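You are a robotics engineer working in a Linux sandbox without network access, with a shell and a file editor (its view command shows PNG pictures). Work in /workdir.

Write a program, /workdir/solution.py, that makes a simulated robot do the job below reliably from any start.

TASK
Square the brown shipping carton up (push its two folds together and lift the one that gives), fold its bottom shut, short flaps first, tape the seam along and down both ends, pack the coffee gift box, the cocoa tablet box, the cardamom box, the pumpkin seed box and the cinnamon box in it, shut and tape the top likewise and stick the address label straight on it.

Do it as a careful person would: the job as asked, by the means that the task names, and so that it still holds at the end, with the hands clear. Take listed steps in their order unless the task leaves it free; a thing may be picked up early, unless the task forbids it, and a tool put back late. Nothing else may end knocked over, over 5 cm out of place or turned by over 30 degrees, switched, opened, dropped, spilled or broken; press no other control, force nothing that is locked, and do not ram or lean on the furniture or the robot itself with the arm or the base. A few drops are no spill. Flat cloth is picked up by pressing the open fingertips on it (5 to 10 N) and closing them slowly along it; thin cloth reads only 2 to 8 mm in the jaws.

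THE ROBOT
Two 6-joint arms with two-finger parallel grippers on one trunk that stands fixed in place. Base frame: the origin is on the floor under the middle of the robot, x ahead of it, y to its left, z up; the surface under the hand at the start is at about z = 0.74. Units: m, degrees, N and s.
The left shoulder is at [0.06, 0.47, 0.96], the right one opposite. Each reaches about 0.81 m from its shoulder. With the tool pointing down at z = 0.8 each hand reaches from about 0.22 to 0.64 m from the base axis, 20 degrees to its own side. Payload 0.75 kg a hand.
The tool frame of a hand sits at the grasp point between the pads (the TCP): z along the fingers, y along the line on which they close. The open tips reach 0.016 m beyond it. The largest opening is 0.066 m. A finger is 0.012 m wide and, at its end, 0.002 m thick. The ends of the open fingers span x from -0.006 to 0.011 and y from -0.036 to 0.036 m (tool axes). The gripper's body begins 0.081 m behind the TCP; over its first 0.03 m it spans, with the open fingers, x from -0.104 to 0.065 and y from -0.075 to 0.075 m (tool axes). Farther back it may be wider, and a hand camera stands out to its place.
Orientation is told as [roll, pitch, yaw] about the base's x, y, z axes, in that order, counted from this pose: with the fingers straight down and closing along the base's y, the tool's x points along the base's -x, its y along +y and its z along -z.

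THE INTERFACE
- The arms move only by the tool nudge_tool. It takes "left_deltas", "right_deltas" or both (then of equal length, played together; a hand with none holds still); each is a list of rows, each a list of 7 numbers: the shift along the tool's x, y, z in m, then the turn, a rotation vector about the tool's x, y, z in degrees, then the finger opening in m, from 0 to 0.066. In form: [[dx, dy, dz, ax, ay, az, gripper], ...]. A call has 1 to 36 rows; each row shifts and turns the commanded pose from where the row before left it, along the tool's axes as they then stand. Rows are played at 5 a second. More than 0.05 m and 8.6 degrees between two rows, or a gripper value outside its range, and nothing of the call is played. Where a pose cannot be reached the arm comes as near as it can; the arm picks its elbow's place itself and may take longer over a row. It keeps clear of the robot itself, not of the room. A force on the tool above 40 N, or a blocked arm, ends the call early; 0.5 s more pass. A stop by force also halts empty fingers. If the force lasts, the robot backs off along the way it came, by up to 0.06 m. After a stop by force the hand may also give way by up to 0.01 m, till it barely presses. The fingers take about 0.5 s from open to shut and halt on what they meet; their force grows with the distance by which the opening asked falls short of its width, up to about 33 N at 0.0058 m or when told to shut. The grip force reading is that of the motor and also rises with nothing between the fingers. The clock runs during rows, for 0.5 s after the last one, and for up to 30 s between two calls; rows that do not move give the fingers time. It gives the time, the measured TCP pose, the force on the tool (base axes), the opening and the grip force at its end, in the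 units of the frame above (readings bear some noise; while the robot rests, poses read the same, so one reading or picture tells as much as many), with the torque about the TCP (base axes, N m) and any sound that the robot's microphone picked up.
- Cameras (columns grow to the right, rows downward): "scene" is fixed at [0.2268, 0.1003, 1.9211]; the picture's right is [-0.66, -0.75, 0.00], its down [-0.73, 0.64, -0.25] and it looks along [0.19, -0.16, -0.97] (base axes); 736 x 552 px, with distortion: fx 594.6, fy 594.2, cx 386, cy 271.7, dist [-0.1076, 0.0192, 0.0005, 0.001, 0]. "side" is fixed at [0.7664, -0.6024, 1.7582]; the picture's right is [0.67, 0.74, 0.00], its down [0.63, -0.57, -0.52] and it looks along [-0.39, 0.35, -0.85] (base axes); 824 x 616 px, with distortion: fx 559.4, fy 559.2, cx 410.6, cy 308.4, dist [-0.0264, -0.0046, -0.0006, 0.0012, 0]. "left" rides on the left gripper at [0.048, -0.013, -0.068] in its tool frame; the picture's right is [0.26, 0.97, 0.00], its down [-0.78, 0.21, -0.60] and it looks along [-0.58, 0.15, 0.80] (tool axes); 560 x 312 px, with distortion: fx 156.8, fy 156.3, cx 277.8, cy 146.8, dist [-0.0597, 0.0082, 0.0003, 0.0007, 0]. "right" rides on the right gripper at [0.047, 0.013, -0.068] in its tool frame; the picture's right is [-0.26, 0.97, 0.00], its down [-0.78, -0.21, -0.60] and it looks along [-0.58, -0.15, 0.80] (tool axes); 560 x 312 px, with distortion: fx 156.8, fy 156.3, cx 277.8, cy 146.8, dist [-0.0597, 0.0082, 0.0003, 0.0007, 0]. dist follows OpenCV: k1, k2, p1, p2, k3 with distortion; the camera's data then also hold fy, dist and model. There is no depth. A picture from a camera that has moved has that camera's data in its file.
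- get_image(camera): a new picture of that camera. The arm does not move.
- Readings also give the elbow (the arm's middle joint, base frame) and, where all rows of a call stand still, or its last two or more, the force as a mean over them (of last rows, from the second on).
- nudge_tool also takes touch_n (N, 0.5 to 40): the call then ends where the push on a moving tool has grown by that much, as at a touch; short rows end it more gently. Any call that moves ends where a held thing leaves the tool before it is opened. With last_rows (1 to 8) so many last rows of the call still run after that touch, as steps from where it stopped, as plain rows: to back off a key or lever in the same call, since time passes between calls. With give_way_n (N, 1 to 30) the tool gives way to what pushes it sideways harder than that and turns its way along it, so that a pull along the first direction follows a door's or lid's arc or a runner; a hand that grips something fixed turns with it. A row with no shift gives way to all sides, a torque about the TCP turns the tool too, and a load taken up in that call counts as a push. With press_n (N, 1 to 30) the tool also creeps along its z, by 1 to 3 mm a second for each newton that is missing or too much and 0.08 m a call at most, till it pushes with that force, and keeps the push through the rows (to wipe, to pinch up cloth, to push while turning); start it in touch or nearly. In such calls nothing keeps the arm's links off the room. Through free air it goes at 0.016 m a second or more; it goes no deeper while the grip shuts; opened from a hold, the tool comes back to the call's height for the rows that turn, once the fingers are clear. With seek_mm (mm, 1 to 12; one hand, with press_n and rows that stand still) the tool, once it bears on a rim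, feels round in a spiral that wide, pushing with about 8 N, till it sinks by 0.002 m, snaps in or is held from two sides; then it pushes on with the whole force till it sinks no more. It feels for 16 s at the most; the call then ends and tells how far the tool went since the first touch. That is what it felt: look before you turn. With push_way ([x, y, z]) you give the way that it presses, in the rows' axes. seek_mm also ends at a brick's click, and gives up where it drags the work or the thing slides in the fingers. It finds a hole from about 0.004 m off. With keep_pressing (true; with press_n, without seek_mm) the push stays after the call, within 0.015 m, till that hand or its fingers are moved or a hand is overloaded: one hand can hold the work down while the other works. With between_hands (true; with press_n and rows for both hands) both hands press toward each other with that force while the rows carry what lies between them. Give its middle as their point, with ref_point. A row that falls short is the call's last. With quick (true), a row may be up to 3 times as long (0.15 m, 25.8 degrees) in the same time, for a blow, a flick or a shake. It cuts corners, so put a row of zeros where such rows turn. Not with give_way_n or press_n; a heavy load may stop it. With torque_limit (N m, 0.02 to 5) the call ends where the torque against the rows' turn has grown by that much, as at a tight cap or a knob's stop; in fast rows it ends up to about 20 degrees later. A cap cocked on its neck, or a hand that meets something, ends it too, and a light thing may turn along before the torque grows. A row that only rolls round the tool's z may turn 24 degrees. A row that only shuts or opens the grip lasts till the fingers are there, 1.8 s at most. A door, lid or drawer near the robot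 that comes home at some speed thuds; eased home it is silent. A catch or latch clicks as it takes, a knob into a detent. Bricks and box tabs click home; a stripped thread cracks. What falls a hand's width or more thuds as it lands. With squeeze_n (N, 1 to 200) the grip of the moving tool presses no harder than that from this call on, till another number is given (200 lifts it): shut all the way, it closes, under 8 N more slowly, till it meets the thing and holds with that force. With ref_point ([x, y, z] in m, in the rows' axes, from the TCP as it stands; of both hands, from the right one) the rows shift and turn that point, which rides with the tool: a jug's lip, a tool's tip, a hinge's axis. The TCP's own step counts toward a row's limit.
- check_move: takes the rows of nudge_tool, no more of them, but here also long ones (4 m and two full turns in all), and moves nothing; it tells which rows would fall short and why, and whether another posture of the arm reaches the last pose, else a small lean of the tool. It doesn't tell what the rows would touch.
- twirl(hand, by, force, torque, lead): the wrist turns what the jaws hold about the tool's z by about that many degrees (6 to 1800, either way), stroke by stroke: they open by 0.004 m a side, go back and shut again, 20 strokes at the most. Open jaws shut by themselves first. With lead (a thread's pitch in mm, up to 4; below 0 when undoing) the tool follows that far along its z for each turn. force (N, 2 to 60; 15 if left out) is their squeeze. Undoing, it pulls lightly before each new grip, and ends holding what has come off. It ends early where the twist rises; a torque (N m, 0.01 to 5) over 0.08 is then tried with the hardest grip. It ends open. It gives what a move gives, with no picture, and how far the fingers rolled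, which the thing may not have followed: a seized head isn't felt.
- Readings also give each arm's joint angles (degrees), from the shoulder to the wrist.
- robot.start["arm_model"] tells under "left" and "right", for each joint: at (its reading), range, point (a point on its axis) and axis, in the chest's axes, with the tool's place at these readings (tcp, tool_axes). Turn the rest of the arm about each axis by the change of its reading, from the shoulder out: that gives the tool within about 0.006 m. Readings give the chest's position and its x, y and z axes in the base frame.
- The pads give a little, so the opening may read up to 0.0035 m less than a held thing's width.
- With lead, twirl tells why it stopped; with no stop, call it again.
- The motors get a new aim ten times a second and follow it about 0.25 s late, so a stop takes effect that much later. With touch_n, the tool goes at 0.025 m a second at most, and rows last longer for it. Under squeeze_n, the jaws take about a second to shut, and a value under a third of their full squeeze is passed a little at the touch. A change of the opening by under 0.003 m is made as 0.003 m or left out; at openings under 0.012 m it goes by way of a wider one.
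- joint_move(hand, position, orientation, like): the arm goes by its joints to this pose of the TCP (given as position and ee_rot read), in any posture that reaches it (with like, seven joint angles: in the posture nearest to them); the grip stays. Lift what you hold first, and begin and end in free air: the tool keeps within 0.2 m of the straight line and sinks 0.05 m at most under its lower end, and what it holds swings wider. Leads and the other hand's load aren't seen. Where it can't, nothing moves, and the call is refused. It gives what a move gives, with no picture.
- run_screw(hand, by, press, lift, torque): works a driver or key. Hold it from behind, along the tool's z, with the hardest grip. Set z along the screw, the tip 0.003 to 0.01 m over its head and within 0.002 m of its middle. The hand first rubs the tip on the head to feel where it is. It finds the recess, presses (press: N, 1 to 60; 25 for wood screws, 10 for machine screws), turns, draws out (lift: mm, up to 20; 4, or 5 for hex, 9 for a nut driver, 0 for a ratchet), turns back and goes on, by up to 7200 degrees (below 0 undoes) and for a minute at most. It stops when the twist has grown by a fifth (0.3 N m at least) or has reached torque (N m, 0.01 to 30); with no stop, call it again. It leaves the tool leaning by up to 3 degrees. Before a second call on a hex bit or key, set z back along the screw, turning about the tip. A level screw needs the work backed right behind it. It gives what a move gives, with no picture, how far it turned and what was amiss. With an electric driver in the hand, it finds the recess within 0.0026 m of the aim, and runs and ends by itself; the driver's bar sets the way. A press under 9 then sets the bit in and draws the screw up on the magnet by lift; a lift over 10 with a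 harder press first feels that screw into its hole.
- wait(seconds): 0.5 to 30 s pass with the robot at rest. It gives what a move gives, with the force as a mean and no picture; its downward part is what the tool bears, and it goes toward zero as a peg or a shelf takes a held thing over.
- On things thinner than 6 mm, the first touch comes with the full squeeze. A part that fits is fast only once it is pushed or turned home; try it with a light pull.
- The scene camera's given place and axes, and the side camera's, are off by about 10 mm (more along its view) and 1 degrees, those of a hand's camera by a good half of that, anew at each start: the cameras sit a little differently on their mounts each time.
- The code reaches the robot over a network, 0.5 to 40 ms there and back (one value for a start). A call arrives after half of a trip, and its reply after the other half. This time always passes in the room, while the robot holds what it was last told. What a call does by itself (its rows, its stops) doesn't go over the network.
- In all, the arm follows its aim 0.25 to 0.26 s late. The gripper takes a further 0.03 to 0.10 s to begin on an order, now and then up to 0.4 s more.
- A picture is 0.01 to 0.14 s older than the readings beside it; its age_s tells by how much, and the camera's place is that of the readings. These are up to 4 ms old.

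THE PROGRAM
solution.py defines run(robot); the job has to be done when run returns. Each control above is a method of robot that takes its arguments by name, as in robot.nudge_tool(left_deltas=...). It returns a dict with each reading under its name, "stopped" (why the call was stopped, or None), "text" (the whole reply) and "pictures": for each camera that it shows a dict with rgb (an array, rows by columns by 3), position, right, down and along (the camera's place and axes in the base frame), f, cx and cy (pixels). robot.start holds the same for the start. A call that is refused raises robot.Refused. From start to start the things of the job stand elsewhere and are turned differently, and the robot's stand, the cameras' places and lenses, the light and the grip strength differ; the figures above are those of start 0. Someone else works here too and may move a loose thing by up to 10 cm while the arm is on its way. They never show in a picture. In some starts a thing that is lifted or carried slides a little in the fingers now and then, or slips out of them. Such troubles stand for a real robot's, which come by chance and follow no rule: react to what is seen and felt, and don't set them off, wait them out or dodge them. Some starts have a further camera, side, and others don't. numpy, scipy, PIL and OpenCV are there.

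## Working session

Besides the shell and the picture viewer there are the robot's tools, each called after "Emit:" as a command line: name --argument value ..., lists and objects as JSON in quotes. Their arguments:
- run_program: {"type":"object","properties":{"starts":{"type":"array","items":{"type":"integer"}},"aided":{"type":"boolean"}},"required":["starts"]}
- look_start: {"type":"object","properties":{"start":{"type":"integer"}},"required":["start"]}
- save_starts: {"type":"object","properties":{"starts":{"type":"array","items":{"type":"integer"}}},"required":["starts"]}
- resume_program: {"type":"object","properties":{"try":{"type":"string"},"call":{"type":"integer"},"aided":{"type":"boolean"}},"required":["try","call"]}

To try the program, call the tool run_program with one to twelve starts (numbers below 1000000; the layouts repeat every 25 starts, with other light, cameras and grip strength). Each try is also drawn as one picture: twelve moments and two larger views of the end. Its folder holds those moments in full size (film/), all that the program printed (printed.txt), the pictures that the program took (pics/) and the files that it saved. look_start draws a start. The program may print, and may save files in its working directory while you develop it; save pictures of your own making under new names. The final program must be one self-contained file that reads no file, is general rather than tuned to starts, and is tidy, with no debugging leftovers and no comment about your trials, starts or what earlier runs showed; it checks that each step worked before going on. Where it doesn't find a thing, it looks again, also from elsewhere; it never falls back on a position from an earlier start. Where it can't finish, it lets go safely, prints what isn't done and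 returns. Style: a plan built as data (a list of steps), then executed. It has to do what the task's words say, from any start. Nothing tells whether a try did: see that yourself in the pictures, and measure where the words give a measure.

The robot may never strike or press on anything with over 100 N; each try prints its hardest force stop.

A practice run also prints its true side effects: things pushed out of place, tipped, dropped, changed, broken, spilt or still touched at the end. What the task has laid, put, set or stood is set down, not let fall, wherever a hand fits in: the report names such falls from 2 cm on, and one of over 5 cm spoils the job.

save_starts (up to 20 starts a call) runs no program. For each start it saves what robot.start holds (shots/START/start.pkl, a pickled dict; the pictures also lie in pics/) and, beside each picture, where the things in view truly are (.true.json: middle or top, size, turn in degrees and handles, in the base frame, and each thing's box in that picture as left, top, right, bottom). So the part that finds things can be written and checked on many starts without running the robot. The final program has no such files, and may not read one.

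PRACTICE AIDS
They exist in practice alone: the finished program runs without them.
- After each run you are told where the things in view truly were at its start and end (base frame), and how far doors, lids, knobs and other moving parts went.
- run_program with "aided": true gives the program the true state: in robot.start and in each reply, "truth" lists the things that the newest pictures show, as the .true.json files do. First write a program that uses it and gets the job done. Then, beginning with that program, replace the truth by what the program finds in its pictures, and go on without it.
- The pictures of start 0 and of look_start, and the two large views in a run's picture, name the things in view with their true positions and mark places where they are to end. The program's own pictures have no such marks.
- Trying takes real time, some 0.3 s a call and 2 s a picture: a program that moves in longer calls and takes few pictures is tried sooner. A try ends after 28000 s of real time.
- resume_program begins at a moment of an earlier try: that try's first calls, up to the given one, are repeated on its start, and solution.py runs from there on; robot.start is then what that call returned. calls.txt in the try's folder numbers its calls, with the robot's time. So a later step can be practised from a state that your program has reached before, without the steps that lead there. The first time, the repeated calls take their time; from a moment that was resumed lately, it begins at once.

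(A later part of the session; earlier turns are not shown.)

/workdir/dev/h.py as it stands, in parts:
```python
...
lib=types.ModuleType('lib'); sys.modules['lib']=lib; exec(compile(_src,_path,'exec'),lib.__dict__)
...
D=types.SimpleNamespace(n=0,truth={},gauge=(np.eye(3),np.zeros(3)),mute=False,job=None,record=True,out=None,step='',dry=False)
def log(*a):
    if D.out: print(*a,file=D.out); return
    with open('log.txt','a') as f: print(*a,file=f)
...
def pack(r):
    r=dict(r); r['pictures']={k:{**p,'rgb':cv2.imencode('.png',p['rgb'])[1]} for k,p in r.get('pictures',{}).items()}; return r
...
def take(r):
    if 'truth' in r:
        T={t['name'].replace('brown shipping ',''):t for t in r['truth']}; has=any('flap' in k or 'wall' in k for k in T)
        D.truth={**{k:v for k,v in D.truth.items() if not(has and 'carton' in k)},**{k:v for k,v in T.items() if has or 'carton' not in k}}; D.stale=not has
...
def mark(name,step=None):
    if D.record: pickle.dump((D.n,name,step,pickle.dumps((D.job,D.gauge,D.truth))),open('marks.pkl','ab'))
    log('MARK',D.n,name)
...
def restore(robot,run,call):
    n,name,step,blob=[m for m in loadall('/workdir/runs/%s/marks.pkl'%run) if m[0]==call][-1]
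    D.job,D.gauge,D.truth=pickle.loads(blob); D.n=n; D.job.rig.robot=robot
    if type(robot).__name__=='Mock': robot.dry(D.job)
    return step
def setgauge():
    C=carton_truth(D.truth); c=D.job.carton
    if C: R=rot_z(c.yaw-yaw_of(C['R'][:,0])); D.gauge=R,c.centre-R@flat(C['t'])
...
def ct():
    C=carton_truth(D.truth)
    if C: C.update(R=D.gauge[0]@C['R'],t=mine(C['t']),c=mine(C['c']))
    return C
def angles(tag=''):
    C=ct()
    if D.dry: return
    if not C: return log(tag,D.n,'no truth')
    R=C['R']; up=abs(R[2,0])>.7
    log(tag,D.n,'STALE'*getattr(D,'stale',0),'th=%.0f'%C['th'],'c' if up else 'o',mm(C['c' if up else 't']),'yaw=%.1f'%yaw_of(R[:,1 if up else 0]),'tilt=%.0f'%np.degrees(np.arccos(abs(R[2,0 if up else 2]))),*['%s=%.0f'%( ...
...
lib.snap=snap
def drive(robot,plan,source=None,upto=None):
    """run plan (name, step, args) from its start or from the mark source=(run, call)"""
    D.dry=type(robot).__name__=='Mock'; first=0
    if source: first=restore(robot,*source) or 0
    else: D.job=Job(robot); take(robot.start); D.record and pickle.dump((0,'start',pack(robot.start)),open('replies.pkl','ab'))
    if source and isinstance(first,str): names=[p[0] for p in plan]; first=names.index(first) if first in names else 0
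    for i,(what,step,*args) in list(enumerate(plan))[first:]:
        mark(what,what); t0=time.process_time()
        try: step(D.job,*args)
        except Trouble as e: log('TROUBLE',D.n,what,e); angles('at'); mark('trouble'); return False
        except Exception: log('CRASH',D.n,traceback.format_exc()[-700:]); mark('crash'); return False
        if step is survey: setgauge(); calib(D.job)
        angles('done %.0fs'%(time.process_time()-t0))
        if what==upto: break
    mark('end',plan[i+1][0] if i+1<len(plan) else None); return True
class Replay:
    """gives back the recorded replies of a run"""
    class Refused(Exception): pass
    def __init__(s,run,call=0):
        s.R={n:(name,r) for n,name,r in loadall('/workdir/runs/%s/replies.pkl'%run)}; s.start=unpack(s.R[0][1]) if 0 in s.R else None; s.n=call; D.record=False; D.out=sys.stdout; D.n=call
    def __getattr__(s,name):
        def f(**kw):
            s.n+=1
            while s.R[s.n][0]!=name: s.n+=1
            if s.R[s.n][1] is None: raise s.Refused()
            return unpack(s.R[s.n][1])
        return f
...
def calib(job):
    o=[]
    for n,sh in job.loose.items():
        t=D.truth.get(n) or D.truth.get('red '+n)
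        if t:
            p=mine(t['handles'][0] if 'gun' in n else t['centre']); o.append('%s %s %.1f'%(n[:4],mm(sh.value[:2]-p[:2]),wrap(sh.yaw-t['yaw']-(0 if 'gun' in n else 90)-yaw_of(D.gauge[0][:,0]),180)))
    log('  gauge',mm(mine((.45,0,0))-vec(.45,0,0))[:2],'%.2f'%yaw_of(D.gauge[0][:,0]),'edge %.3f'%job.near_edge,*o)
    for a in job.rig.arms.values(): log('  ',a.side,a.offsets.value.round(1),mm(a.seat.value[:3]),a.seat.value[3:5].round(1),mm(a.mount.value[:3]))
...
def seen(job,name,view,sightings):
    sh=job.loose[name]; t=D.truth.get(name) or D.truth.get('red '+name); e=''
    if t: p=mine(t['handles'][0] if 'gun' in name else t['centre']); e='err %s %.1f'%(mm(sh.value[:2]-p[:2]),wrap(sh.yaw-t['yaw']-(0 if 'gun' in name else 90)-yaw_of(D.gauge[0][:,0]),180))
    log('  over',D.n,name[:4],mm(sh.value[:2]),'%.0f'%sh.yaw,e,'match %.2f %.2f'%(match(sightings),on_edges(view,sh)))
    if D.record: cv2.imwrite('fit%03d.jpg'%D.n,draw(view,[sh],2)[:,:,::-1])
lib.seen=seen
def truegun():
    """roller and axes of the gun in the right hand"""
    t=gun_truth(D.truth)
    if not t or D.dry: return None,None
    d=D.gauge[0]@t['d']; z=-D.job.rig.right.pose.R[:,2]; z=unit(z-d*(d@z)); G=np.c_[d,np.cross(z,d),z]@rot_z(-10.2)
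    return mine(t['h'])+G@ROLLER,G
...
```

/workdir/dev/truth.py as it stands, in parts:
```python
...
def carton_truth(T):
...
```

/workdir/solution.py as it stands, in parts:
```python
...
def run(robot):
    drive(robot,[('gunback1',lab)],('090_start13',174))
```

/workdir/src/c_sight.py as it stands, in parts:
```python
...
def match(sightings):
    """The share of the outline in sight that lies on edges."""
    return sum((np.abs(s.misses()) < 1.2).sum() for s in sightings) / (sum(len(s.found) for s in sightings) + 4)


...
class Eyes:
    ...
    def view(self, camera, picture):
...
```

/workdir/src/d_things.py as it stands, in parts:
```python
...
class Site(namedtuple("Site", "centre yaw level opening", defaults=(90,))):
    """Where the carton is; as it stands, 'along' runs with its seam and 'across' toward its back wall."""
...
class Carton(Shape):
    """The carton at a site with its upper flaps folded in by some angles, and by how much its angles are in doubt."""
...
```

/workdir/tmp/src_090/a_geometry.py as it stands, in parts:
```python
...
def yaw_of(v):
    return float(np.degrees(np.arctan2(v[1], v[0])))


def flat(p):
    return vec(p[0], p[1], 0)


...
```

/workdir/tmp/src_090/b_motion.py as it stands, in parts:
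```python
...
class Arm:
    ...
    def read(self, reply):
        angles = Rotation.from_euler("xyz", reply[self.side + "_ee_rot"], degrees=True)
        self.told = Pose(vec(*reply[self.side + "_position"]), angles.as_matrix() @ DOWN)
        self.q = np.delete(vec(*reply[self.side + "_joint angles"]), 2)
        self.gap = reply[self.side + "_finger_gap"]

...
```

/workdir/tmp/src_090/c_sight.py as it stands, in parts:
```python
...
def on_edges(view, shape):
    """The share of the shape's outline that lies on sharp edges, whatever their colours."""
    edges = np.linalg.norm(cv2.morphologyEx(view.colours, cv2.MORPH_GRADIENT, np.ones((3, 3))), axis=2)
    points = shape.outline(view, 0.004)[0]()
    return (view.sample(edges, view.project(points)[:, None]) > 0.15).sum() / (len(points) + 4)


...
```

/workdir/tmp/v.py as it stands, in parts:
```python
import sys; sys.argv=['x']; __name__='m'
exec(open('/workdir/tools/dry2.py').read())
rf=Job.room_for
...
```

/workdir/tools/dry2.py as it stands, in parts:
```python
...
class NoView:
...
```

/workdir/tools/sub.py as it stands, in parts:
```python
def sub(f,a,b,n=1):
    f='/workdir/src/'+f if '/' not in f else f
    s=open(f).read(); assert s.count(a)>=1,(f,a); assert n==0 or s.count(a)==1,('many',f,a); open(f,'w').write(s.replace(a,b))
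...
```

```bash
cd /workdir; cat src/h_tape.py src/i_pack.py
```

```text
# --------------------------------------------------------------------------- the tape gun

GRIP = Pose(vec(0.045, 0, 0), DOWN @ rot_z(180))  # the tool on the gun's handle
ROLLER, ROLLER_RADIUS = vec(0.2293, -0.031, 0), 0.0173
STIFFNESS = 500  # of the arm that holds the gun, in N/m
HANGING_HIGH, HANGING_LOW = Posture((20, 0, 65, 0, 25, 0), 0), Posture((20, 0, 118, 0, -28, 0), 0)


def on_gun(arm, gun):
    """The pose in which to take the lying gun, as near to its direction as the wrist rolls."""
    point = gun.centre + GRIP.p[0] * heading(gun.yaw) + (GUN_LEVEL - 0.002) * Z
    return Pose(point, rot_z(min(wrap(gun.yaw), yaw_of(point - arm.shoulder) - 11)) @ GRIP.R, 0.055)


def rolling_up(arm, grasp):
    """Poses that stand the gun up on its roller, since held level it would twist out of the fingers."""
    yaw, foot, poses, pitch = yaw_of(grasp.R[:, 0]), vec(0.193, -0.036, -0.029), [], 0
    for roll, least in ((0, 12), (6, 24), (16, 34), (30, 42), (45, 48), (60, 52), (75, 56), (90, 60)):
        for pitch in range(max(pitch, least), 90):
            axes = rot_z(yaw) @ rot_y(pitch) @ rot_x(roll)
            drawn = foot[0] * (1 - cos(pitch)) + (grasp.p[0] - 0.4) * ramp(roll, 0, 30)
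            pose = Pose(grasp.p + (rot_z(yaw) - axes) @ foot - drawn * heading(yaw), axes @ GRIP.R, 0)
            if -173 < arm.joints_for(pose, vec(0, 0, 0, 45, 90, -170))[5] < 0:
                break
        poses.append(pose)
    return poses


def with_roller_at(point, yaw, pitch, slip=(0,) * 6):
    """The tool's pose with the roller at the point and the handle rising from it toward yaw."""
    axes = rot_z(yaw + 180) @ rot_x(90) @ rot_z(-pitch)
    return Pose(point - axes @ (ROLLER - GRIP.p + slip[:3]), axes @ rotation(slip[3:]).T @ GRIP.R, 0)


def holds_gun(arm):
    return 0.017 < arm.gap < 0.028


def take_gun(job):
    rig, arm = job.rig, job.rig.right
    grasp = job.hover_over("tape gun", arm, partial(on_gun, arm), 0.07)
    rig.move(right=backed(grasp, 0.033), step=0.012)
    rig.move(right=grasp, step=0.008)
    rig.settle("right")
    rig.grip(right=0)
    inhand('shut')
    require(holds_gun(arm), "the gun's handle is not between the fingers")
    rising = rolling_up(arm, grasp)
    rig.move(right=rising, step=0.012, turn=4)
    job.taken = Taken(arm, "tape gun", grasp)
    inhand('rolled')
    rig.move(right=shifted(rising[-1], 0.07 * Z))
    rig.settle("right")
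    inhand('up')
    require(holds_gun(arm), "the tape gun has slipped from the fingers")
    rig.move(right=with_roller_at(vec(0.48, -0.4, 1), 165, 75), step=0.02, turn=5)
    rig.move(right=HANGING_HIGH, step=0.02, turn=5, by_joints=True)
    inhand('high')
    rig.leap(arm, HANGING_LOW)
    rig.settle("right")
    inhand('low')


def held_gun(tool, *slip):
    axes = tool.R @ GRIP.R.T @ rotation(slip[3:])
    return placed(GUN_TAPE, tool.p + axes @ (slip[:3] - GRIP.p), axes)


def measure_slip(job):
    """Show the gun to the left hand's camera; returns how it is shifted and turned in the fingers."""
    rig, site = job.rig, job.site
    rig.move(right=with_roller_at(site.at(-0.18, 0, 0.1), site.yaw, 85), step=0.015)
    rig.settle("right")
    gun = Shape(partial(held_gun, rig.right.pose), ("tape", "not tape"), (0, 0, 0, 0, 3, 0), (0.007, 0.003, 0.004, 1, 5, 2))
    views = job.glance(), job.eyes.look("left")
    require(views[0], "the carton is not where it was")
    sightings = fit([(view, gun) for view in views], [gun], (24, 12, 5, 3))
    inhand('measured %s %s' % (mm((rotation(gun.value[3:]) @ (gun.value[:3] - GRIP.p + ROLLER)) @ GRIP.R), ['%.2f' % match([s]) for s in sightings]))
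    require(match(sightings) > 0.2, "the tape gun does not hang as it should")
    return gun.value


def pressing(site, slip, along, up, pitch, push, weight):
    """The pose that holds the roller at a place by the seam, leaning on it with a push along the seam and a weight."""
    force, loose = vec(push, -weight), vec(-sin(pitch + 9), cos(pitch + 9))  # the handle gives this way in the fingers
    bend = force @ loose / 280
    along, up = vec(along, up) + force / STIFFNESS + bend * loose
    aside = 0.0005 * max(push, 0) - 0.0008 * max(weight, 0) - 0.002  # the arm gives sideways as well
    return with_roller_at(site.at(along, aside, up), site.yaw, pitch - np.degrees(bend / 0.187), slip)


def beside_seam(site, up):
    return tips_at(site.at(0.02, 0.066, LONG_HINGE + up), aim(-Z - 0.75 * site.across - 0.7 * site.along, y=site.across), 0)


def tape_seam(job):
    """Roll the tape up the far end, along the seam and down the near end, and cut it."""
    rig, arm, slip = job.rig, job.rig.right, measure_slip(job)
    end, top = vec(LENGTH / 2, LONG_HINGE) + SHEET / 2 + ROLLER_RADIUS

    def roll(*stages):
        for stage in stages:
            rig.move(right=pressing(job.site, slip, *stage), step=0.004, turn=3, rest=0)
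            rolled('', stage)

    def bear(outward, force, stage):
        """The tape sticks only under pressure: where the arm gives too little, the roller is not where it was taken to be."""
        for _ in range(3):
            roll(stage)
            lacking = force / STIFFNESS - arm.lag @ outward
            if lacking < 0.0025:
                return
            slip[:3] += min(lacking, 0.01) * outward @ arm.goal.R @ GRIP.R.T

    for push in (10, 13, 15):
        rig.move(right=pressing(job.site, slip, -end - 0.02, 0, 85, 0, 0), step=0.012)
        rig.settle("right")
        del rig.sounds[:]
        roll((-end, 0.01, 84, push, -5), (-end, top - 0.022, 82, push, -5))
        if rig.sounds[-1:] == ["rip"]:
            break
        roll((-end - 0.02, top - 0.024, 85, 0, 0))
    else:
        raise Trouble("the tape has not caught on the carton")
    del rig.sounds[:]
    roll((-0.12, top - 0.004, 80, 3, -5), (-0.118, top + 0.012, 80, 2.5, -4))  # the roller cannot be pushed over the edge
    roll((-0.107, top + 0.006, 78, 0.5, -2), (-0.107, top, 77, 0.5, 6))
    bear(Z, 6, (-0.09, top, 76, 2, 6))
    site = job.site
    rig.move(left=shifted(rig.left.goal, 0.065 * Z), step=0.008)
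    rig.move(left=[on_seam(site, 0.04, 0.03, 0.066, 0, 32, 20), beside_seam(site, 0.04)])
    rig.move(left=beside_seam(site, -0.019), step=0.008)
    roll((-0.04, top, 66, 3, 6), (0.02, top, 52, 2.5, 5), (0.07, top, 40, 2, 5))
    job.glance()
    roll((0.1, top, 34, 2.5, 5), (0.12, top, 33, 2.5, 4), (end, top, 32, 3, 1), (end + 0.004, top - 0.012, 30, 2, 0))
    for up in (top - 0.024, 0.016):
        bear(job.site.along, 5.5, (end, up, 30, -5.5, 2))
    torn = "snap" in rig.sounds
    del rig.sounds[:]
    for out, up, pitch in ((0, 0.018, 38), (0, 0.015, 46), (0, 0.012, 52), (0, 0.009, 58), (0.01, 0.004, 62), (0.025, 0, 66)):
        if "snap" not in rig.sounds:  # the blade cuts only a taut tape
            roll((end + out, up, pitch, -3, -1))
    rig.move(right=[pressing(job.site, slip, end + 0.045, up, 60, 0, 0) for up in (0.012, 0.13)], step=0.01)
    rig.move(left=backed(beside_seam(site, 0.02), 0.08))
    require("snap" in rig.sounds, "the tape has not been cut")
    require(not torn, "the tape has torn on the way")


def put_gun_back(job):
    rig, arm, site = job.rig, job.rig.right, job.site
    rig.swing(left=PARKED)
    if arm.q[4] < 0:
        rig.move(right=with_roller_at(flat(site.at(-0.03, -0.12, 0)) + 1.01 * Z, site.yaw, 80), step=0.02, turn=5)
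        rig.move(right=HANGING_LOW, step=0.02, turn=5, by_joints=True)
        rig.leap(arm, HANGING_HIGH)
    rising = rolling_up(arm, job.taken.pose)
    rig.move(right=[with_roller_at(vec(0.48, -0.4, 1), 165, 75), shifted(rising[-1], 0.07 * Z)], step=0.02, turn=5)
    rig.settle("right")
    inhand('over')
    rig.move(right=rising[::-1] + [shifted(job.taken.pose, 0.002 * Z, 0)], step=0.012, turn=4)
    inhand('laid')
    rig.grip(right=0.055)
    rig.move(right=backed(arm.goal, 0.12), step=0.015)
    job.taken = None
    arm.trim[:] = 0
    rig.swing(right=PARKED)


def taped(view, site, middles):
    """The share of those points of the seam's line at which the view has the tape, which is more orange than the card."""
    lanes = np.array(middles)[:, None] + np.outer((-0.008, 0.008, -0.055, 0.055), site.across)
    colours = view.sample(view.colours, view.project(lanes.reshape(-1, 3)).reshape(-1, 4, 2))
    orange = colours[..., 0] - colours[..., 1]
    log('   orange', (orange[:, :2].min(1) - np.median(orange[:, 2:])).round(2)[::max(len(orange) // 6, 1)], view.shows(lanes.reshape(-1, 3)).mean().round(2))
    keep(view)
    return np.mean(orange[:, :2].min(1) > np.median(orange[:, 2:]) + 0.2)


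def check_tape(job):
    """Look at the seam from above, and at either end of it from a hand."""
    view, site = job.glance(), job.site
    require(view and taped(view, site, [site.at(along, 0, LONG_HINGE) for along in np.arange(-0.11, 0.115, 0.01)]) > 0.85,
            "the seam is not taped all along")
    job.rig.swing(*(Pose(site.at(way * 0.22, way * 0.13, 0.16), rot_z(site.yaw + 52 + way * 90) @ DOWN, OPEN) for way in (1, -1)))
    tails = [taped(job.eyes.look(side), site, [site.at(way * (LENGTH + SHEET) / 2, 0, up) for up in np.arange(0.04, 0.005, -0.006)])
             for side, way in zip(SIDES, (1, -1))]
    job.rig.swing(PARKED, PARKED)
    require(min(tails) > 0.6, "the tape does not run down both ends")


# --------------------------------------------------------------------------- turning over and packing

def on_long_walls(site, grip, roll, squeeze):
    """Open fingertips on both long walls, at grip (along, up) from their middle before the carton was rolled by that angle."""
    turn, pitch = rotation(-roll * site.across), roll / 10  # the fingertips hold only end on
    return [tips_at(site.at(0, way * (WIDTH / 2 - squeeze), 0) + turn @ (grip[0] * site.along + grip[1] * Z),
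                    turn @ aim(-way * site.across * cos(pitch) + site.along * sin(pitch), x=site.along), 0.05)
            for way in (1, -1)]


def roll_carton(job, site, grip):
    """Press the carton between both hands, and roll it a quarter turn to stand at that site."""
    rig, start, end = job.rig, job.site, job.room_for(site, *on_long_walls(site, grip, 90, -0.015))
    if start.level in (end.level, ON_BOTTOM):
        return

    def held(roll, lift, squeeze=0.004):
        share, level = roll / 90, (start if roll < 45 else end).level
        site = Site(start.centre + share * (end.centre - start.centre), start.yaw + share * wrap(end.yaw - start.yaw),
                    level + lift * (0.97 - level))
        return on_long_walls(site, grip, roll, squeeze)

    rig.swing(*map(Arm.start_of, rig.arms.values(), zip(held(0, 1, -0.03), held(0, 0), held(45, 1), held(90, 1), held(90, 0))))
    rig.move(*held(0, 0, -0.02))
    rig.settle()
    rig.move(*held(0, 0), step=0.004, rest=2)
    forces('squeezed'); angles()
    rig.follow([held(roll, lift) for roll, lift in ((0, 0.3), (8, 0.7), (20, 1), (35, 1))], step=0.012, turn=5)
    forces('rolled'); angles()
    rig.follow([held(roll, lift) for roll, lift in ((50, 1), (70, 1), (82, 0.7), (90, 0.25))], step=0.012, turn=5)
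    forces('rolled'); angles()
    rig.move(*held(90, 0), step=0.005)
    forces('down'); angles()
    rig.move(*held(90, 0, -0.025), step=0.008)
    rig.move(*held(90, 1, -0.04))
    job.inspect(*(Carton(site, UP if site.level == ON_BOTTOM else SHUT) for site in (end, start)))
    require(job.site.level == end.level, "the carton has not rolled over")


Slot = namedtuple("Slot", "along across height roll pitches")  # the hand leans so as to fit between the flaps
FLOOR = TABLE + 2 * SHEET


def holding_box(size, slot, pitch, centre, axes):
    """The tool's pose on a box with this centre and these axes; a negative pitch leans as a positive, the hand turned round."""
    fingers = aim(-Z * cos(pitch) - X * sin(abs(pitch)), x=X if pitch >= 0 else -X)
    return Pose(centre + axes @ vec(-0.15 * slot.along, 0, size[2] / 2 - 0.007), axes @ fingers, min(size[1] + 0.016, OPEN))


def on_box(job, arm, name, slot, box):
    """The pose in which to take the lying box, from whichever end suits the arm and the things around."""
    size = 2 * np.linalg.norm(box.blocks[0, 1:], axis=1)
    around = np.vstack([job.obstacles(job.loose.keys() - {name}), job.carton.blocks, [PLATE]])

    def merit(pose):
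        q = np.array([arm.joints_for(arm.eased(backed(pose, height))) for height in (0, 0.07)])
        freedom = min((q - JOINT_MIN).min(), (JOINT_MAX - q).min(), q[:, 4].min(), 25) - abs(q[0, 5]) / 30
        room = clearance(placed(hand_blocks(pose.gap), pose.p, pose.R)[6:], around)[0]
        return freedom + 2000 * min(room, 0.015) - 1000 * max(arm.reach(pose) - REACH, 0)

    return max((holding_box(size, slot, pitch, box.blocks[0, 0], rot_z(box.yaw + turn))
                for pitch in slot.pitches for turn in (0, 180)), key=merit)


def pack_box(job, name, slot):
    """Take a box from the table and set it down in its slot in the carton."""
    rig, box = job.rig, job.loose[name]
    arm, size = rig.left if box.centre[1] > 0 else rig.right, BOXES[name].size
    move, site, outward = partial(rig.move_one, arm), job.site, np.sign(slot.across) * job.site.across
    grasp = job.hover_over(name, arm, partial(on_box, job, arm, name, slot), 0.07)
    move(backed(grasp, 0.035), step=0.012)
    rig.settle(arm.side)
    move(grasp, step=0.008)
    rig.grip(**{arm.side: 0})
    job.taken = Taken(arm, name, grasp)
    move(shifted(grasp, 0.05 * Z, 0), step=0.012)
    boxlog(name, arm, 'lifted')
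    require(abs(arm.gap - size[1]) < 0.006, f"the {name} is not between the fingers")

    centre = flat(site.at(slot.along, slot.across, 0))
    centre[2] = FLOOR + slot.height + (size[1] * sin(slot.roll) + size[2] * cos(slot.roll)) / 2
    pitch = min(slot.pitches, key=lambda pitch: abs(sin(pitch) + grasp.R[2, 0]))
    down = holding_box(size, slot, pitch, centre, rot_z(site.yaw) @ rot_x(-np.sign(slot.across) * slot.roll))._replace(gap=0)
    inward = -np.sign(slot.along) * site.along
    way_in = [Pose(vec(*(down.p + aside * outward + ahead * inward)[:2], max(z, down.p[2] + 0.012)), down.R, 0)
              for aside, ahead, z in ((-0.02, 0.025, 1), (-0.01, 0.02, 0.945), (0.005, 0.015, 0.9), (0.005, 0.012, 0.86),
                                      (-0.008, 0.006, 0.835), (-0.006, 0, 0.815), (0, 0, 0))]
    high = Pose(flat(grasp.p) + Z, grasp.R, 0)
    rig.swing_one(arm, [high, way_in[0]])
    rig.settle(arm.side)
    boxlog(name, arm, 'over')
    require(abs(arm.gap - size[1]) < 0.006, f"the {name} has slipped from the fingers")
    move(way_in[1:], step=0.01)
    boxlog(name, arm, 'in')
    move(down, step=0.005, rest=2)
    boxlog(name, arm, 'down')
    job.taken = None
    rig.grip(**{arm.side: grasp.gap})
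    boxlog(name, arm, 'open')
    move([pose._replace(gap=grasp.gap) for pose in way_in[::-1]], step=0.012)
    boxlog(name, arm, 'out')
    arm.trim[:] = 0
    rig.swing_one(arm, [high, PARKED])
    view = job.glance(UP)
    require(view, "the carton is not where it was")
    require(name not in job.update(view), f"the {name} is not in the carton")
    del job.loose[name]


def fold_top_short_flaps(job, along):
    """Fold both short flaps in, wedge them with the right hand's open fingers, and shut the back flap on them with the left."""
    rig, site = job.rig, job.site
    if job.carton.flaps[:2].min() > 70:
        return

    def upright(point, lean, gap=OPEN):
        return tips_at(point, aim(site.across * sin(lean) - Z * cos(lean), x=-site.across), gap)

    def folded(angle, off=0):
        far = on_flap(site.at(-LENGTH / 2, 0.008, SHORT_HINGE), -site.along, angle, 0.071, off)
        return (on_short_flap(site, 1, angle, np.interp(angle, (30, 90), (0.06, 0.045)), 57, off),
                upright(far + OPEN / 2 * site.along, 6))

    def wedge(along, across, up, lean=15, gap=OPEN):
        return upright(site.at(along, across, SHORT_HINGE + up), lean, gap)

    def trapping(angle, off=0):
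        return on_long_flaps(site, angle, along, off)[0]

    come_down_to(rig, folded(0, 0.02))
    rig.follow([folded(angle) for angle in (0, 15, 30, 45, 60, 75, 90, 105)], step=0.006)
    angles('both'); wedgelog()
    rig.move(folded(124)[0], [wedge(0, 0, -0.025, 10), wedge(0.003, -0.008, -0.042)], step=0.005)
    angles('wedge'); wedgelog()
    rig.move(left=[folded(90)[0], backed(folded(90)[0], 0.04), shifted(backed(folded(90)[0], 0.04), 0.09 * Z)], step=0.012)
    angles('left out'); wedgelog()
    rig.move(left=[shifted(trapping(0, 0.02), 0.06 * Z), trapping(0, 0.02)], step=0.015)
    rig.move(left=[trapping(angle) for angle in (0, 15, 30, 45, 60, 75)], step=0.006)
    angles('trap')
    rig.grip(right=0.02)
    angles('narrow')
    rig.move(right=[backed(rig.right.goal, 0.07), wedge(-0.02, -0.05, 0.13, 10, 0)], step=0.01)
    rig.move(left=[trapping(angle) for angle in (90, TRAPPED)], step=0.006)
    rig.swing(right=PARKED)
    angles('right out')
    view = job.glance((0, 88, 90, 90))
    require(view and abs(rig.left.tips[2] - site.level - LONG_HINGE) < 0.012 and lid_shows(view, job.site, 1),
            "the back flap does not lie on the short ones")
```

```bash
cd /workdir; cat src/j_label.py; cat dev/shots.py dev/drypatch.py tools/dry2.py tools/brief.py tools/sub.py dev/clash.py
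```

```text
# --------------------------------------------------------------------------- the label

LABEL_LENGTH, LABEL_BITE, LABEL_ACROSS = 0.114, 0.013, 0.04


def pinching_label(point, yaw, pitch, gap=0):
    """The fingertips one above the other at the point, pointing toward yaw."""
    return tips_at(point, aim(heading(yaw) * cos(pitch) - Z * sin(pitch), y=-Z), gap)


def label_end(label):
    return label.blocks[0, 0] + (LABEL_LENGTH / 2 - LABEL_BITE) * heading(label.yaw)


def take_label(job):
    rig, arm, label = job.rig, job.rig.left, job.loose["address label"]
    job.hover_over("address label", arm, lambda shape: tips_at(label_end(shape), pointing(shape.yaw + 180, 55, -1), OPEN), 0.06)
    back, grasp = heading(label.yaw), pinching_label(label_end(label), label.yaw + 180, 20, 0.03)
    ready = shifted(grasp, 0.035 * back)
    rig.swing(left=[arm.start_of([shifted(ready, 0.06 * Z), ready, grasp])])
    rig.move(left=ready)
    rig.settle("left")
    rig.move(left=grasp, step=0.008)
    rig.settle("left")
    labellog('at')
    rig.grip(left=0)
    job.taken = Taken(arm, "address label", grasp)
    rig.move(left=[shifted(grasp, drawn * back + up * Z, 0) for drawn, up in ((0.02, 0.02), (0.06, 0.07))], step=0.005)
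    rig.move(left=shifted(grasp, 0.08 * back + 0.16 * Z, 0), step=0.015)
    labellog('up')


def sloping_label(z, x, y, yaw, slope):
    """The label, from the point at which it is pinched."""
    axes = rot_z(yaw) @ rot_y(slope)
    return block(vec(x, y, z) + (LABEL_LENGTH / 2 - LABEL_BITE) * axes[:, 0], axes, (LABEL_LENGTH / 2, 0.038, 0.0002))[None]


def rubbing(site, along, across, up, gap=0):
    return tips_at(site.at(along, across, LONG_HINGE + SHEET / 2 + up), pointing(site.yaw - 90, 58), gap)


def stick_label(job):
    """Lay the label down beside the seam, free end first, and press it on before letting go."""
    rig, arm, site = job.rig, job.rig.left, job.site
    free, yaw, offset = LABEL_LENGTH - LABEL_BITE, site.yaw - 180, 0 * Z

    def laying(slope, up=0, back=0, gap=0):
        point = site.at(free * cos(slope) - LABEL_LENGTH / 2 + back, LABEL_ACROSS, LONG_HINGE + 0.004 + free * sin(slope) + up)
        return pinching_label(point - offset, yaw, 28, gap)

    rig.move(left=shifted(laying(39), 0.05 * Z + 0.1 * site.across), step=0.02, turn=5)
    rig.move(left=laying(39, 0.025))
    rig.settle("left")
    view = job.glance()
    require(view, "the carton is not where it was")
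    label = Shape(partial(sloping_label, arm.tips[2]), ("white", "not white"), (*arm.tips[:2], yaw, 39), (0.008, 0.008, 8, 3))
    sightings = fit([(view, label)], [label], (12, 6, 3))
    log('held', mm(label.centre - flat(arm.tips)), label.value[2:] - (yaw, 0), match(sightings))
    labellog('held')
    require(match(sightings) > 0.4, "the label is not between the fingers")
    site, offset = job.site, label.centre - flat(arm.tips)
    yaw += wrap(site.yaw - 180 - label.yaw)
    rig.move(left=laying(39, 0.015), step=0.006)
    rig.settle("left")
    rig.move(left=[laying(slope) for slope in (39, 33, 25, 15, 5, 0)], step=0.004)
    labellog('laid')
    rig.swing(right=rubbing(site, -0.022, LABEL_ACROSS, 0.06, 0.05))
    rig.move(right=rubbing(site, -0.022, LABEL_ACROSS, -0.01, 0.05), step=0.008)
    job.taken = None
    rig.grip(left=0.008)
    rig.move(left=laying(0, 0.003, 0.03, 0.008), step=0.003)
    labellog('drawn')
    rig.move(laying(0, 0.04, 0.06), rubbing(site, -0.022, LABEL_ACROSS, 0.04), step=0.012)


def rub_label(job):
    """Rub the label on, lane by lane, while the left hand keeps the carton from sliding."""
    rig, site = job.rig, job.site
    holding = on_seam(site, -0.022, 0.1, 0.06, 0, 55, 20)
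    rig.swing(left=shifted(holding, 0.07 * Z))
    rig.move(left=holding, step=0.01)
    for across in LABEL_ACROSS + vec(0, -0.027, 0.027):
        rig.move(right=rubbing(site, -0.05, across, 0.025), step=0.012)
        rig.settle("right")
        rig.move(right=[rubbing(site, along, across, up) for along, up in ((-0.05, -0.005), (0.058, -0.005), (0.05, 0.025))], step=0.008)
        labellog('rubbed'); angles()
    rig.back_off(0.12)
    rig.swing(PARKED, PARKED)
    view, site = job.glance(), job.site
    require(view, "the carton is not where it was")
    label = Shape(partial(lying_label, z=site.level + LONG_HINGE + SHEET / 2), ("white", "not white"),
                  (*site.at(0, LABEL_ACROSS, 0)[:2], site.yaw), LOOSE)
    found = match(fit([(view, label)], [label], (14, 7, 3)))
    log('label', found, mm((label.centre - site.centre) @ np.c_[site.along, site.across]), wrap(label.yaw - site.yaw))
    require(found > FOUND and abs(wrap(label.yaw - site.yaw)) < 5, "the label does not lie straight on the carton")
exec(open('/workdir/dev/h.py').read())
def shot(s):
    r=pickle.load(open('/workdir/shots/%d/start.pkl'%s,'rb')); T={}
    for f in glob.glob('/workdir/shots/%d/pics/*.true.json'%s):
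        for t in json.load(open(f))['things']: T[t['name'].replace('brown shipping ','')]=t
    return r,T
def layout(s):
    T={}
    for k in range(s%25,80,25): T.update(shot(k)[1])
    return T
def furnish(job,T):
    C=carton_truth(T); put(job.carton,(*C['t'][:2],yaw_of(C['R'][:,0])))
    for n,sh in job.loose.items():
        t=T.get(n) or T.get('red '+n)
        if not t: put(sh,(.39,job.carton.value[1]-.415,3) if 'gun' in n else (.9,.9,0)); continue
        p=t['handles'][0] if 'gun' in n else t['centre']
        put(sh,(p[0],p[1],t['yaw']+(0 if 'gun' in n else 270)))
    job.near_edge=.28
class Still:
    def __init__(s,r): s.start=r
lib.taped=lambda *a:1
_pressing=lib.pressing; lib.pressing=lambda site,slip,*a:_pressing(site,np.zeros(6),*a)
_norm=lib.norm
lib.DRY=True
lib.snap=lambda *a:None
lib.on_edges=lambda *a:1
_rc=Rig.call
def _c(s,name,**k):
    r=_rc(s,name,**k); s.sounds+=['rip']; return r
Rig.call=_c
"""kinematic dry run of the PLAN over layouts: python tools/dry2.py FROMSTEP(report) starts..."""
import warnings; warnings.simplefilter('ignore')
exec(open('/workdir/dev/shots.py').read())
class Mock:
    class Refused(Exception): pass
    def __init__(s,start): s.start=start
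    def out(s,**k):
        r=dict(s.start,stopped=None,text='',pictures={})
        for side,a in s.job.rig.arms.items():
            pts,R,_=a.ideal(a.goal_q); r[side+'_position']=list(a.shoulder+pts[2]); r[side+'_ee_rot']=list(Rotation.from_matrix(R@DOWN).as_euler('xyz',degrees=True))
            r[side+'_joint angles']=list(np.insert(a.goal_q,2,0)); r[side+'_finger_gap']=a.goal_gap
        return r
    nudge_tool=joint_move=wait=out
D.record=False; D.dry=True; D.out=open(os.devnull,'w'); lib.require=lambda c,m:None
class NoView:
    guesses=[None]
Eyes.look=lambda s,c='scene':NoView(); lib.fit=lambda *a:[]; lib.match=lambda s:1; lib.search=lambda *a:1; lib.seen=lib.report=lib.inhand=lib.rolled=lib.forces=lambda *a:None
if os.path.exists('/workdir/dev/drypatch.py'): exec(open('/workdir/dev/drypatch.py').read())
ROWS=[]; _play=Rig.play
def play(s,rows):
    n=len(next(iter(rows.values()))); ln=([0]+[f.lineno for f in traceback.extract_stack() if f.filename==_path and f.name not in('move','swing','follow','play','grip','back_off','come_down_to','swing_one','move_one')])[-1]
    for i in range(n): ROWS.append((ln,{k:rows[k][i] if k in rows else (a.goal_q,a.goal_gap) for k,a in s.arms.items()},set(rows),getattr(D.job,'gun_pose',None)))
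    return _play(s,rows)
Rig.play=play
_eased=Arm.eased; EAS=[]
def eased(s,P):
    Q=_eased(s,P); ln=([0]+[f.lineno for f in traceback.extract_stack() if f.filename==_path and f.name not in('move','swing','follow','plan','grip','back_off','come_down_to','swing_one','move_one')])[-1]
    EAS.append((s.side[0],ln,norm(rotvec(P.R.T@Q.R)))); return Q
Arm.eased=eased
LINES=_src.splitlines()
def obst(job):
    O=dict(FIX)
    for n,B in ((n,job.obstacles([n])) for n in job.loose):
        for i,b in enumerate(B):
            h=np.linalg.norm(b[1:],axis=1); O[n[:5]+str(i)]=(b[0],(b[1:]/h[:,None]).T,h)
    return O
def check(job,name,O,W,s):
    arms=job.rig.arms
    def note(key,v,txt):
        if (name,key) not in W or v<W[name,key][0]: W[name,key]=(v,s,txt)
    for k,ln,a in EAS: note('%s%d ease'%(k,ln),-a,ln)
    for (ln,a,mv,_),(l2,b,_,_) in zip(ROWS,ROWS[1:]):
        for k in mv: note(k[0]+' speed',-np.abs(a[k][0]-b[k][0]).max(),l2); note('%s%d q5'%(k[0],ln),abs(a[k][0][4]) if 'swing' not in LINES[ln-1] and 'joints' not in LINES[ln-1] else 99,ln)
    for ln,row,moving,gun in ROWS[::2]:
        B={}
        for k,a in arms.items():
            q,gap=row[k]; P=a.pose_at(q,gap); B[k]=body(a,P,gun is not None and k=='right')
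            if k not in moving: continue
            note(k[0]+' reach',-a.reach(P)*1000,ln); m=np.minimum(q-JOINT_MIN,JOINT_MAX-q); note(k[0]+' limit',m.min(),'%d q%d'%(ln,m.argmin()+1))
            for part,x in B[k].items():
                for m,b in O.items():
                    if (m=='table' and part in('tip','finger','gun')) or np.linalg.norm(b[0]-P.p)>.45 and m not in FIX: continue
                    if part in('tip','finger','gun') and (m[:4] in name or m[:4]=='tape' and 'gun' in name): continue
                    note(k[0]+' obst',boxdist(x,b).min()*1000,'%d %s-%s'%(ln,part,m))
        L,R=(np.vstack(list(B[k].values())) for k in SIDES)
        if L[:,1].min()-R[:,1].max()<.06: note('hands',cKDTree(L).query(R,distance_upper_bound=.06)[0].min()*1000,ln)
LIM={'speed':-14,'q5':12,'ease':-10,'reach':-580,'limit':5,'obst':10,'hands':12}
if __name__=='__main__':
    names=sys.argv[1].split(','); W={}
    for s in map(int,sys.argv[2:] or range(25)):
        M=Mock(shot(s)[0]); D.job=M.job=job=Job(M); furnish(job,layout(s)); job.rig.swing(PARKED,PARKED)
        for name,step,*args in PLAN[1:]:
            del ROWS[:],EAS[:]; O=obst(job)
            try: step(job,*args)
            except Trouble as e: print(s,name,e,[f.lineno for f in traceback.extract_tb(e.__traceback__)][1:3]); break
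            if name in names or names==['all']: check(job,name,O,W,s)
            if name==names[-1]: break
    for (name,key),(v,s,txt) in W.items():
        if v<LIM[key.split()[-1]]: print('%-8s %-8s %5.0f start %2d %s | %s'%(name,key,v,s,txt,LINES[int(str(txt).split()[0])-1].strip()[:70]))
"""python tools/brief.py run [context lines]"""
import sys,glob,re,os
ctx=int(sys.argv[2]) if len(sys.argv)>2 else 6
for d in sorted(sum((glob.glob('/workdir/runs/%s*'%r) for r in sys.argv[1].split(',')),[]),key=lambda d:(d.split('_')[0],int(d.split('start')[-1]))):
    if not os.path.exists(d+'/log.txt'): print(d,'no log'); continue
    L=[re.sub(r' +',' ',l.rstrip().replace('np.float64','').replace(' tilt=0','')).replace('[ ','[') for l in open(d+'/log.txt')]
    print('==',os.path.basename(d)); step=''; ev=[]; shown=-1
    for i,l in enumerate(L):
        if l.startswith('MARK'): step=l.split()[2]; at=l.split()[1]
        elif l.startswith(('TROUBLE','CRASH')):
            if ev: print('  ','; '.join(ev)); ev=[]
            print('  @',step,at)
            for x in L[max(i-ctx,shown+1):i+(12 if l[0]=='C' else 2)]:
                if not x.startswith('MARK'): print('    ',x[:165])
            shown=i+1
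        elif l.startswith(('STOP','REFUSED','REACH')) or l.startswith('SND') and not(l.endswith('snap') and 'tape' in step): ev.append('%s:%s'%(step,re.sub(r'stopped in |the force on the tool passed its limit at|\(the read.*','',l)[:70]))
        elif l.startswith('taped'): ev.append(l[:40])
        elif l.startswith('label'): ev.append(re.sub(r'(\.\d\d)\d+',r'\1',l))
    print('  ','; '.join(ev),'| last',step)
def sub(f,a,b,n=1):
    f='/workdir/src/'+f if '/' not in f else f
    s=open(f).read(); assert s.count(a)>=1,(f,a); assert n==0 or s.count(a)==1,('many',f,a); open(f,'w').write(s.replace(a,b))
def redef(f,name,new):
    """replace a top-level function"""
    import re
    f='/workdir/src/'+f; s=open(f).read(); i=s.index('def %s('%name); m=re.search(r'\n\n\n',s[i:])
    open(f,'w').write(s[:i]+new.strip('\n')+(s[i+m.start():] if m else '\n'))
"""clearance checks (new library)"""
def boxpts(x0,x1,y0,y1,z0,z1,h=.012):
    a=[np.linspace(u,v,max(2,int((v-u)/h)+2)) for u,v in((x0,x1),(y0,y1),(z0,z1))]
    G=np.stack(np.meshgrid(*a,indexing='ij'),-1); m=np.ones(G.shape[:3],bool); m[1:-1,1:-1,1:-1]=0; return G[m]
def hand_parts(s,g):
    F=[]
    for z in np.arange(.016,-.082,-.008):
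        w=min(.029,.006+(.016-z)*.33); o=min(.027,.002+(.016-z)*.4)
        F+=[(x,k*(g/2+y),z) for x in(-w,0,w) for y in(0,o) for k in(-1,1)]
    F=np.array(F)
    return dict(tip=F[F[:,2]>-.012],finger=F[F[:,2]<=-.012],rail=boxpts(-.025,.025,-.075,.075,-.107,-.081),motor=boxpts(-.045,.03,-.027,.027,-.225,-.1),
      d405=boxpts(-.113,-.04,-.023,.023,-.145,-.098),cam=boxpts(.03,.065,min(0,.03*s),max(0,.03*s),-.1,-.075))
def gunpts():
    a=np.radians(np.arange(0,360,15)); ring=lambda c,r:np.array([(c[0]+r*np.cos(t),c[1]+r*np.sin(t),z) for t in a for z in(-.028,0,.028)])
    P=np.vstack([boxpts(-.0625,.0625,-.015,.015,-.012,.012),ring((.124,.024),.054),ring((.23,-.028),.02),boxpts(.06,.24,-.04,0,-.028,.028)])
    return (P-vec(.045,0,0))@(DOWN@rot_z(180))
def body(arm,P,gun=False):
    D={n:P.p+X_@P.R.T for n,X_ in hand_parts(arm.sign,.066 if P.gap is None else P.gap).items()}
    q=arm.joints_for(P)
    if q is not None:
        e,w,_=arm.links(q)[0]; u=unit(w-e); a=unit(np.cross(u,vec(.3,.5,.8))); b=np.cross(u,a)
        D['fore']=np.array([p+.035*(a*cos(t)+b*sin(t)) for p in np.linspace(e,w,16) for t in range(0,360,45)])
    if gun: D['gun']=P.p+gunpts()@P.R.T
    return D
def gap2(L,R,gun=False):
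    A=body(Arm('left'),L); B=body(Arm('right'),R,gun); best=(9,'','')
    for n,x in A.items():
        T=cKDTree(x)
        for m,y in B.items(): best=min(best,(T.query(y)[0].min(),n,m))
    return '%.0f %s-%s'%(best[0]*1000,*best[1:])
def boxdist(X_,b):
    d=np.abs((X_-b[0])@b[1])-b[2]; return np.linalg.norm(np.maximum(d,0),axis=1)+np.minimum(d.max(1),0)
FIX={'table':(vec(.65,0,.70),np.eye(3),vec(.43,1,.04)),'plate':(vec(-.1,0,.80),np.eye(3),vec(.27,.7,.03))}
def panels(R,t,th,fl={}):
    d=vec(0,-cos(th),sin(th)); A=vec(0,-.12,.0015); B=vec(0,.12,.0015); P={}
    for n,c,e,h,hh in(('f',vec(0,0,.0015),Y,.12,.051),('b',vec(0,0,.0015)+.17*d,-Y,.12,.051),('r',A+.085*d,-d,.085,.047),('l',B+.085*d,d,.085,.047)):
        nin=np.cross(X,e); P[n]=(t+R@c,R@np.c_[X,e,nin],vec(hh,h,.002))
        for m,s in(('b',-1),('t',1)):
            a=fl.get(n+m,0); u=s*X*cos(a)+nin*sin(a)
            P[n+m]=(t+R@(c+s*hh*X+.0425*u),R@np.c_[u,e,np.cross(u,e)],vec(.0425,h-.002,.002))
    return P
def clear(side,P,B={},lim=.012,skip=('tip',),gun=False):
    arm=Arm(side); q=arm.joints_for(P); out=[]
    if q is None: return ['UNREACH']
    if not within_limits(q,3): out.append('LIMIT%s'%q.round(0))
    for n,x in body(arm,P,gun).items():
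        if n in skip: continue
        for m,b in {**B,**FIX}.items():
            d=boxdist(x,b).min()
            if d<lim: out.append('%s-%s:%.0f'%(n,m,d*1000))
    return out
```

```bash
cd /workdir; cat > tmp/e.py <<'EOF'
import re
exec(open('/workdir/tools/sub.py').read())
f='/workdir/dev/h.py'; s=open(f).read()
i=s.index('def drive('); j=s.index('class Replay:')
s=s[:i]+'''def stepname(step):
    f=getattr(step,'func',step); k=getattr(step,'keywords',{})
    return f.__name__+('_'+k['name'][:4] if 'name' in k else '')
def logged(step,key,skip=None):
    def go(job,*a):
        if skip and skip(key): return
        name=stepname(step); mark(name,key); t0=time.process_time()
        try: step(job,*a)
        except Trouble as e: log('TROUBLE',D.n,name,e); angles('at'); D.troubles+=1; raise
        except Exception: log('CRASH',D.n,traceback.format_exc()[-700:]); D.troubles+=99; raise
        if name=='survey': setgauge(); calib(job)
        angles('done %.0fs'%(time.process_time()-t0))
        if name==D.upto: mark('end',key and (key[0],key[1]+1)); raise Halt()
    return go
class Halt(BaseException): pass
def drive(robot,source=None,upto=None,most=3):
    """run PLAN from its start or from the mark source=(run, call); gives up after so many troubles"""
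    D.upto=upto; D.troubles=0; first=[(0,0)]
    if source: first[0]=restore(robot,*source); job=D.job
    else: job=D.job=Job(robot); take(robot.start); D.record and pickle.dump((0,'start',pack(robot.start)),open('replies.pkl','ab'))
    lib.Job=lambda robot:job
    lib.PLAN=[(n,[logged(st,(i,j),lambda key:key<first[0]) for j,st in enumerate(steps)]) for i,(n,steps) in enumerate(PLAN)]
    lib.survey=lib.PLAN[0][1][0]; rv=logged(review,None); lg=logged(let_go,None)
    def again(job): first[0]=(0,0) if not source else (first[0][0],0); rv(job)
    def leave(job):
        lg(job)
        if D.troubles>=most: raise Halt()
    lib.review=again; lib.let_go=leave; lib.print=lambda *a:(print(*a),log('PRINT',*a))
    try: lib.run(robot)
    except Halt: pass
    finally: lib.Job=Job
'''+s[j:]
s=s.replace("'match %.2f %.2f'%(match(sightings),on_edges(view,sh)))","'match %.2f'%match(sightings))")
s=s.replace("def truegun():",'''def confirmed(job,name,view,merit):
    if merit<.7 or view.arm: log('  confirm',D.n,name[:4],'hand' if view.arm else 'scene','%.2f'%merit)
lib.confirmed=confirmed
def keep(view):
    if D.record: cv2.imwrite('tape%03d.jpg'%D.n,np.uint8(view.rgb)[:,:,::-1])
lib.keep=keep
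def truegun():''')
s=s.replace("def setgauge():\n    C=carton_truth(D.truth); c=D.job.carton","def setgauge():\n    C=carton_truth(D.truth); c=D.job.carton")
s=s.replace("def angles(tag=''):\n    C=ct()\n    if D.dry: return","def angles(tag=''):\n    if D.dry: return\n    C=ct()")
open(f,'w').write(s)
sub('/workdir/dev/shots.py',"C=carton_truth(T); put(job.carton,(*C['t'][:2],yaw_of(C['R'][:,0])))","C=carton_truth(T); job.carton=Carton(Site(flat(C['t']),yaw_of(C['R'][:,0]),LYING,2))")
sub('/workdir/tools/dry2.py',"getattr(D.job,'gun_pose',None)","D.job.taken if D.job.taken and 'gun' in D.job.taken.name else None")
sub('/workdir/tools/dry2.py',"for name,step,*args in PLAN[1:]:","for name,step,*args in [(stepname(st),st) for _,steps in PLAN[1:] for st in steps]:")
sub('/workdir/tools/dry2.py',"Eyes.look=lambda s,c='scene':NoView(); ","Eyes.look=lambda s,c='scene':NoView(); Job.confirm=lambda *a:True; Job.update=lambda *a,**k:[]; lib.lid_shows=lambda *a:1; lib.Sighting=lambda *a:types.SimpleNamespace(misses=lambda:np.zeros(3),found=np.ones(3)); ")
sub('/workdir/tools/brief.py',"elif l.startswith('taped'): ev.append(l[:40])","elif l.startswith(('PRINT Not','PRINT The','PRINT While')): ev.append(l[6:50])")
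EOF
python tmp/e.py; time python tools/dry2.py all 0 4 7 22 2>&1 | tail -40
```

```text
open_carton l obst     -17 start 22 1126 tip-coffe0 | rig.follow([at_folds(0, 0.018, 0.022), at_folds(0.017, 0.015, 0.018), 
open_carton r obst      -4 start  7 1126 finger-tape 1 | rig.follow([at_folds(0, 0.018, 0.022), at_folds(0.017, 0.015, 0.018), 
stand_carton_up r1177 ease   -11 start 22 1177 | rig.move(right=[carried(55, 0.02), carried(72, 0.04), carried(90, 0.04
move_carton l1198 ease   -11 start  7 1198 | rig.swing(*(backed(pose, 0.07) for pose in pinching(0.113, 0.04)))
move_carton l1200 ease   -11 start  7 1200 | rig.move(*pinching(0.113, 0.04), step=0.012)
move_carton l1292 ease   -11 start  7 1292 | rig.follow([pinching_long_flaps(Site(v[:3], v[3], site.level), 0.129, 
take_gun r limit      1 start  0 1396 q6 | rig.move(right=rising, step=0.012, turn=4)
take_gun r obst       0 start  4 1399 gun-pumpk0 | rig.move(right=shifted(rising[-1], 0.07 * Z))
tape_seam l speed    -15 start  0 1478 | rig.move(left=[on_seam(site, 0.04, 0.03, 0.066, 0, 32, 20), beside_sea
put_gun_back r speed    -51 start  0 1504 | rig.move(right=[with_roller_at(vec(0.48, -0.4, 1), 165, 75), shifted(r
put_gun_back r limit      1 start  0 1507 q6 | rig.move(right=rising[::-1] + [shifted(job.taken.pose, 0.002 * Z, 0)],
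put_gun_back r obst       0 start  4 1507 gun-pumpk0 | rig.move(right=rising[::-1] + [shifted(job.taken.pose, 0.002 * Z, 0)],
check_tape r1531 ease   -17 start  0 1531 | job.rig.swing(*(Pose(site.at(way * 0.22, way * 0.13, 0.16), rot_z(site
roll_carton l obst      -2 start  0 1561 rail-addre0 | rig.move(*held(0, 0, -0.02))
pack_box_card l1626 ease   -20 start  7 1626 | rig.swing_one(arm, [high, way_in[0]])
pack_box_card l1630 ease   -13 start  7 1630 | move(way_in[1:], step=0.01)
pack_box_card l1637 ease   -20 start  7 1637 | move([pose._replace(gap=grasp.gap) for pose in way_in[::-1]], step=0.0
pack_box_card l1640 ease   -17 start  7 1640 | rig.swing_one(arm, [high, PARKED])
pack_box_card l obst       7 start  7 1610 finger-addre0 | move(grasp, step=0.008)
pack_box_cinn r1593 ease   -24 start 22 1593 | q = np.array([arm.joints_for(arm.eased(backed(pose, height))) for heig
fold_top_short_flaps r1667 ease   -19 start  0 1667 | come_down_to(rig, folded(0, 0.02))
fold_top_short_flaps r1668 ease   -12 start  0 1668 | rig.follow([folded(angle) for angle in (0, 15, 30, 45, 60, 75, 90, 105
fold_top_short_flaps hands        5 start  0 1670 | rig.move(folded(124)[0], [wedge(0, 0, -0.025, 10), wedge(0.003, -0.008
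real	1m9.458s
user	1m9.222s
sys	0m0.260s
```

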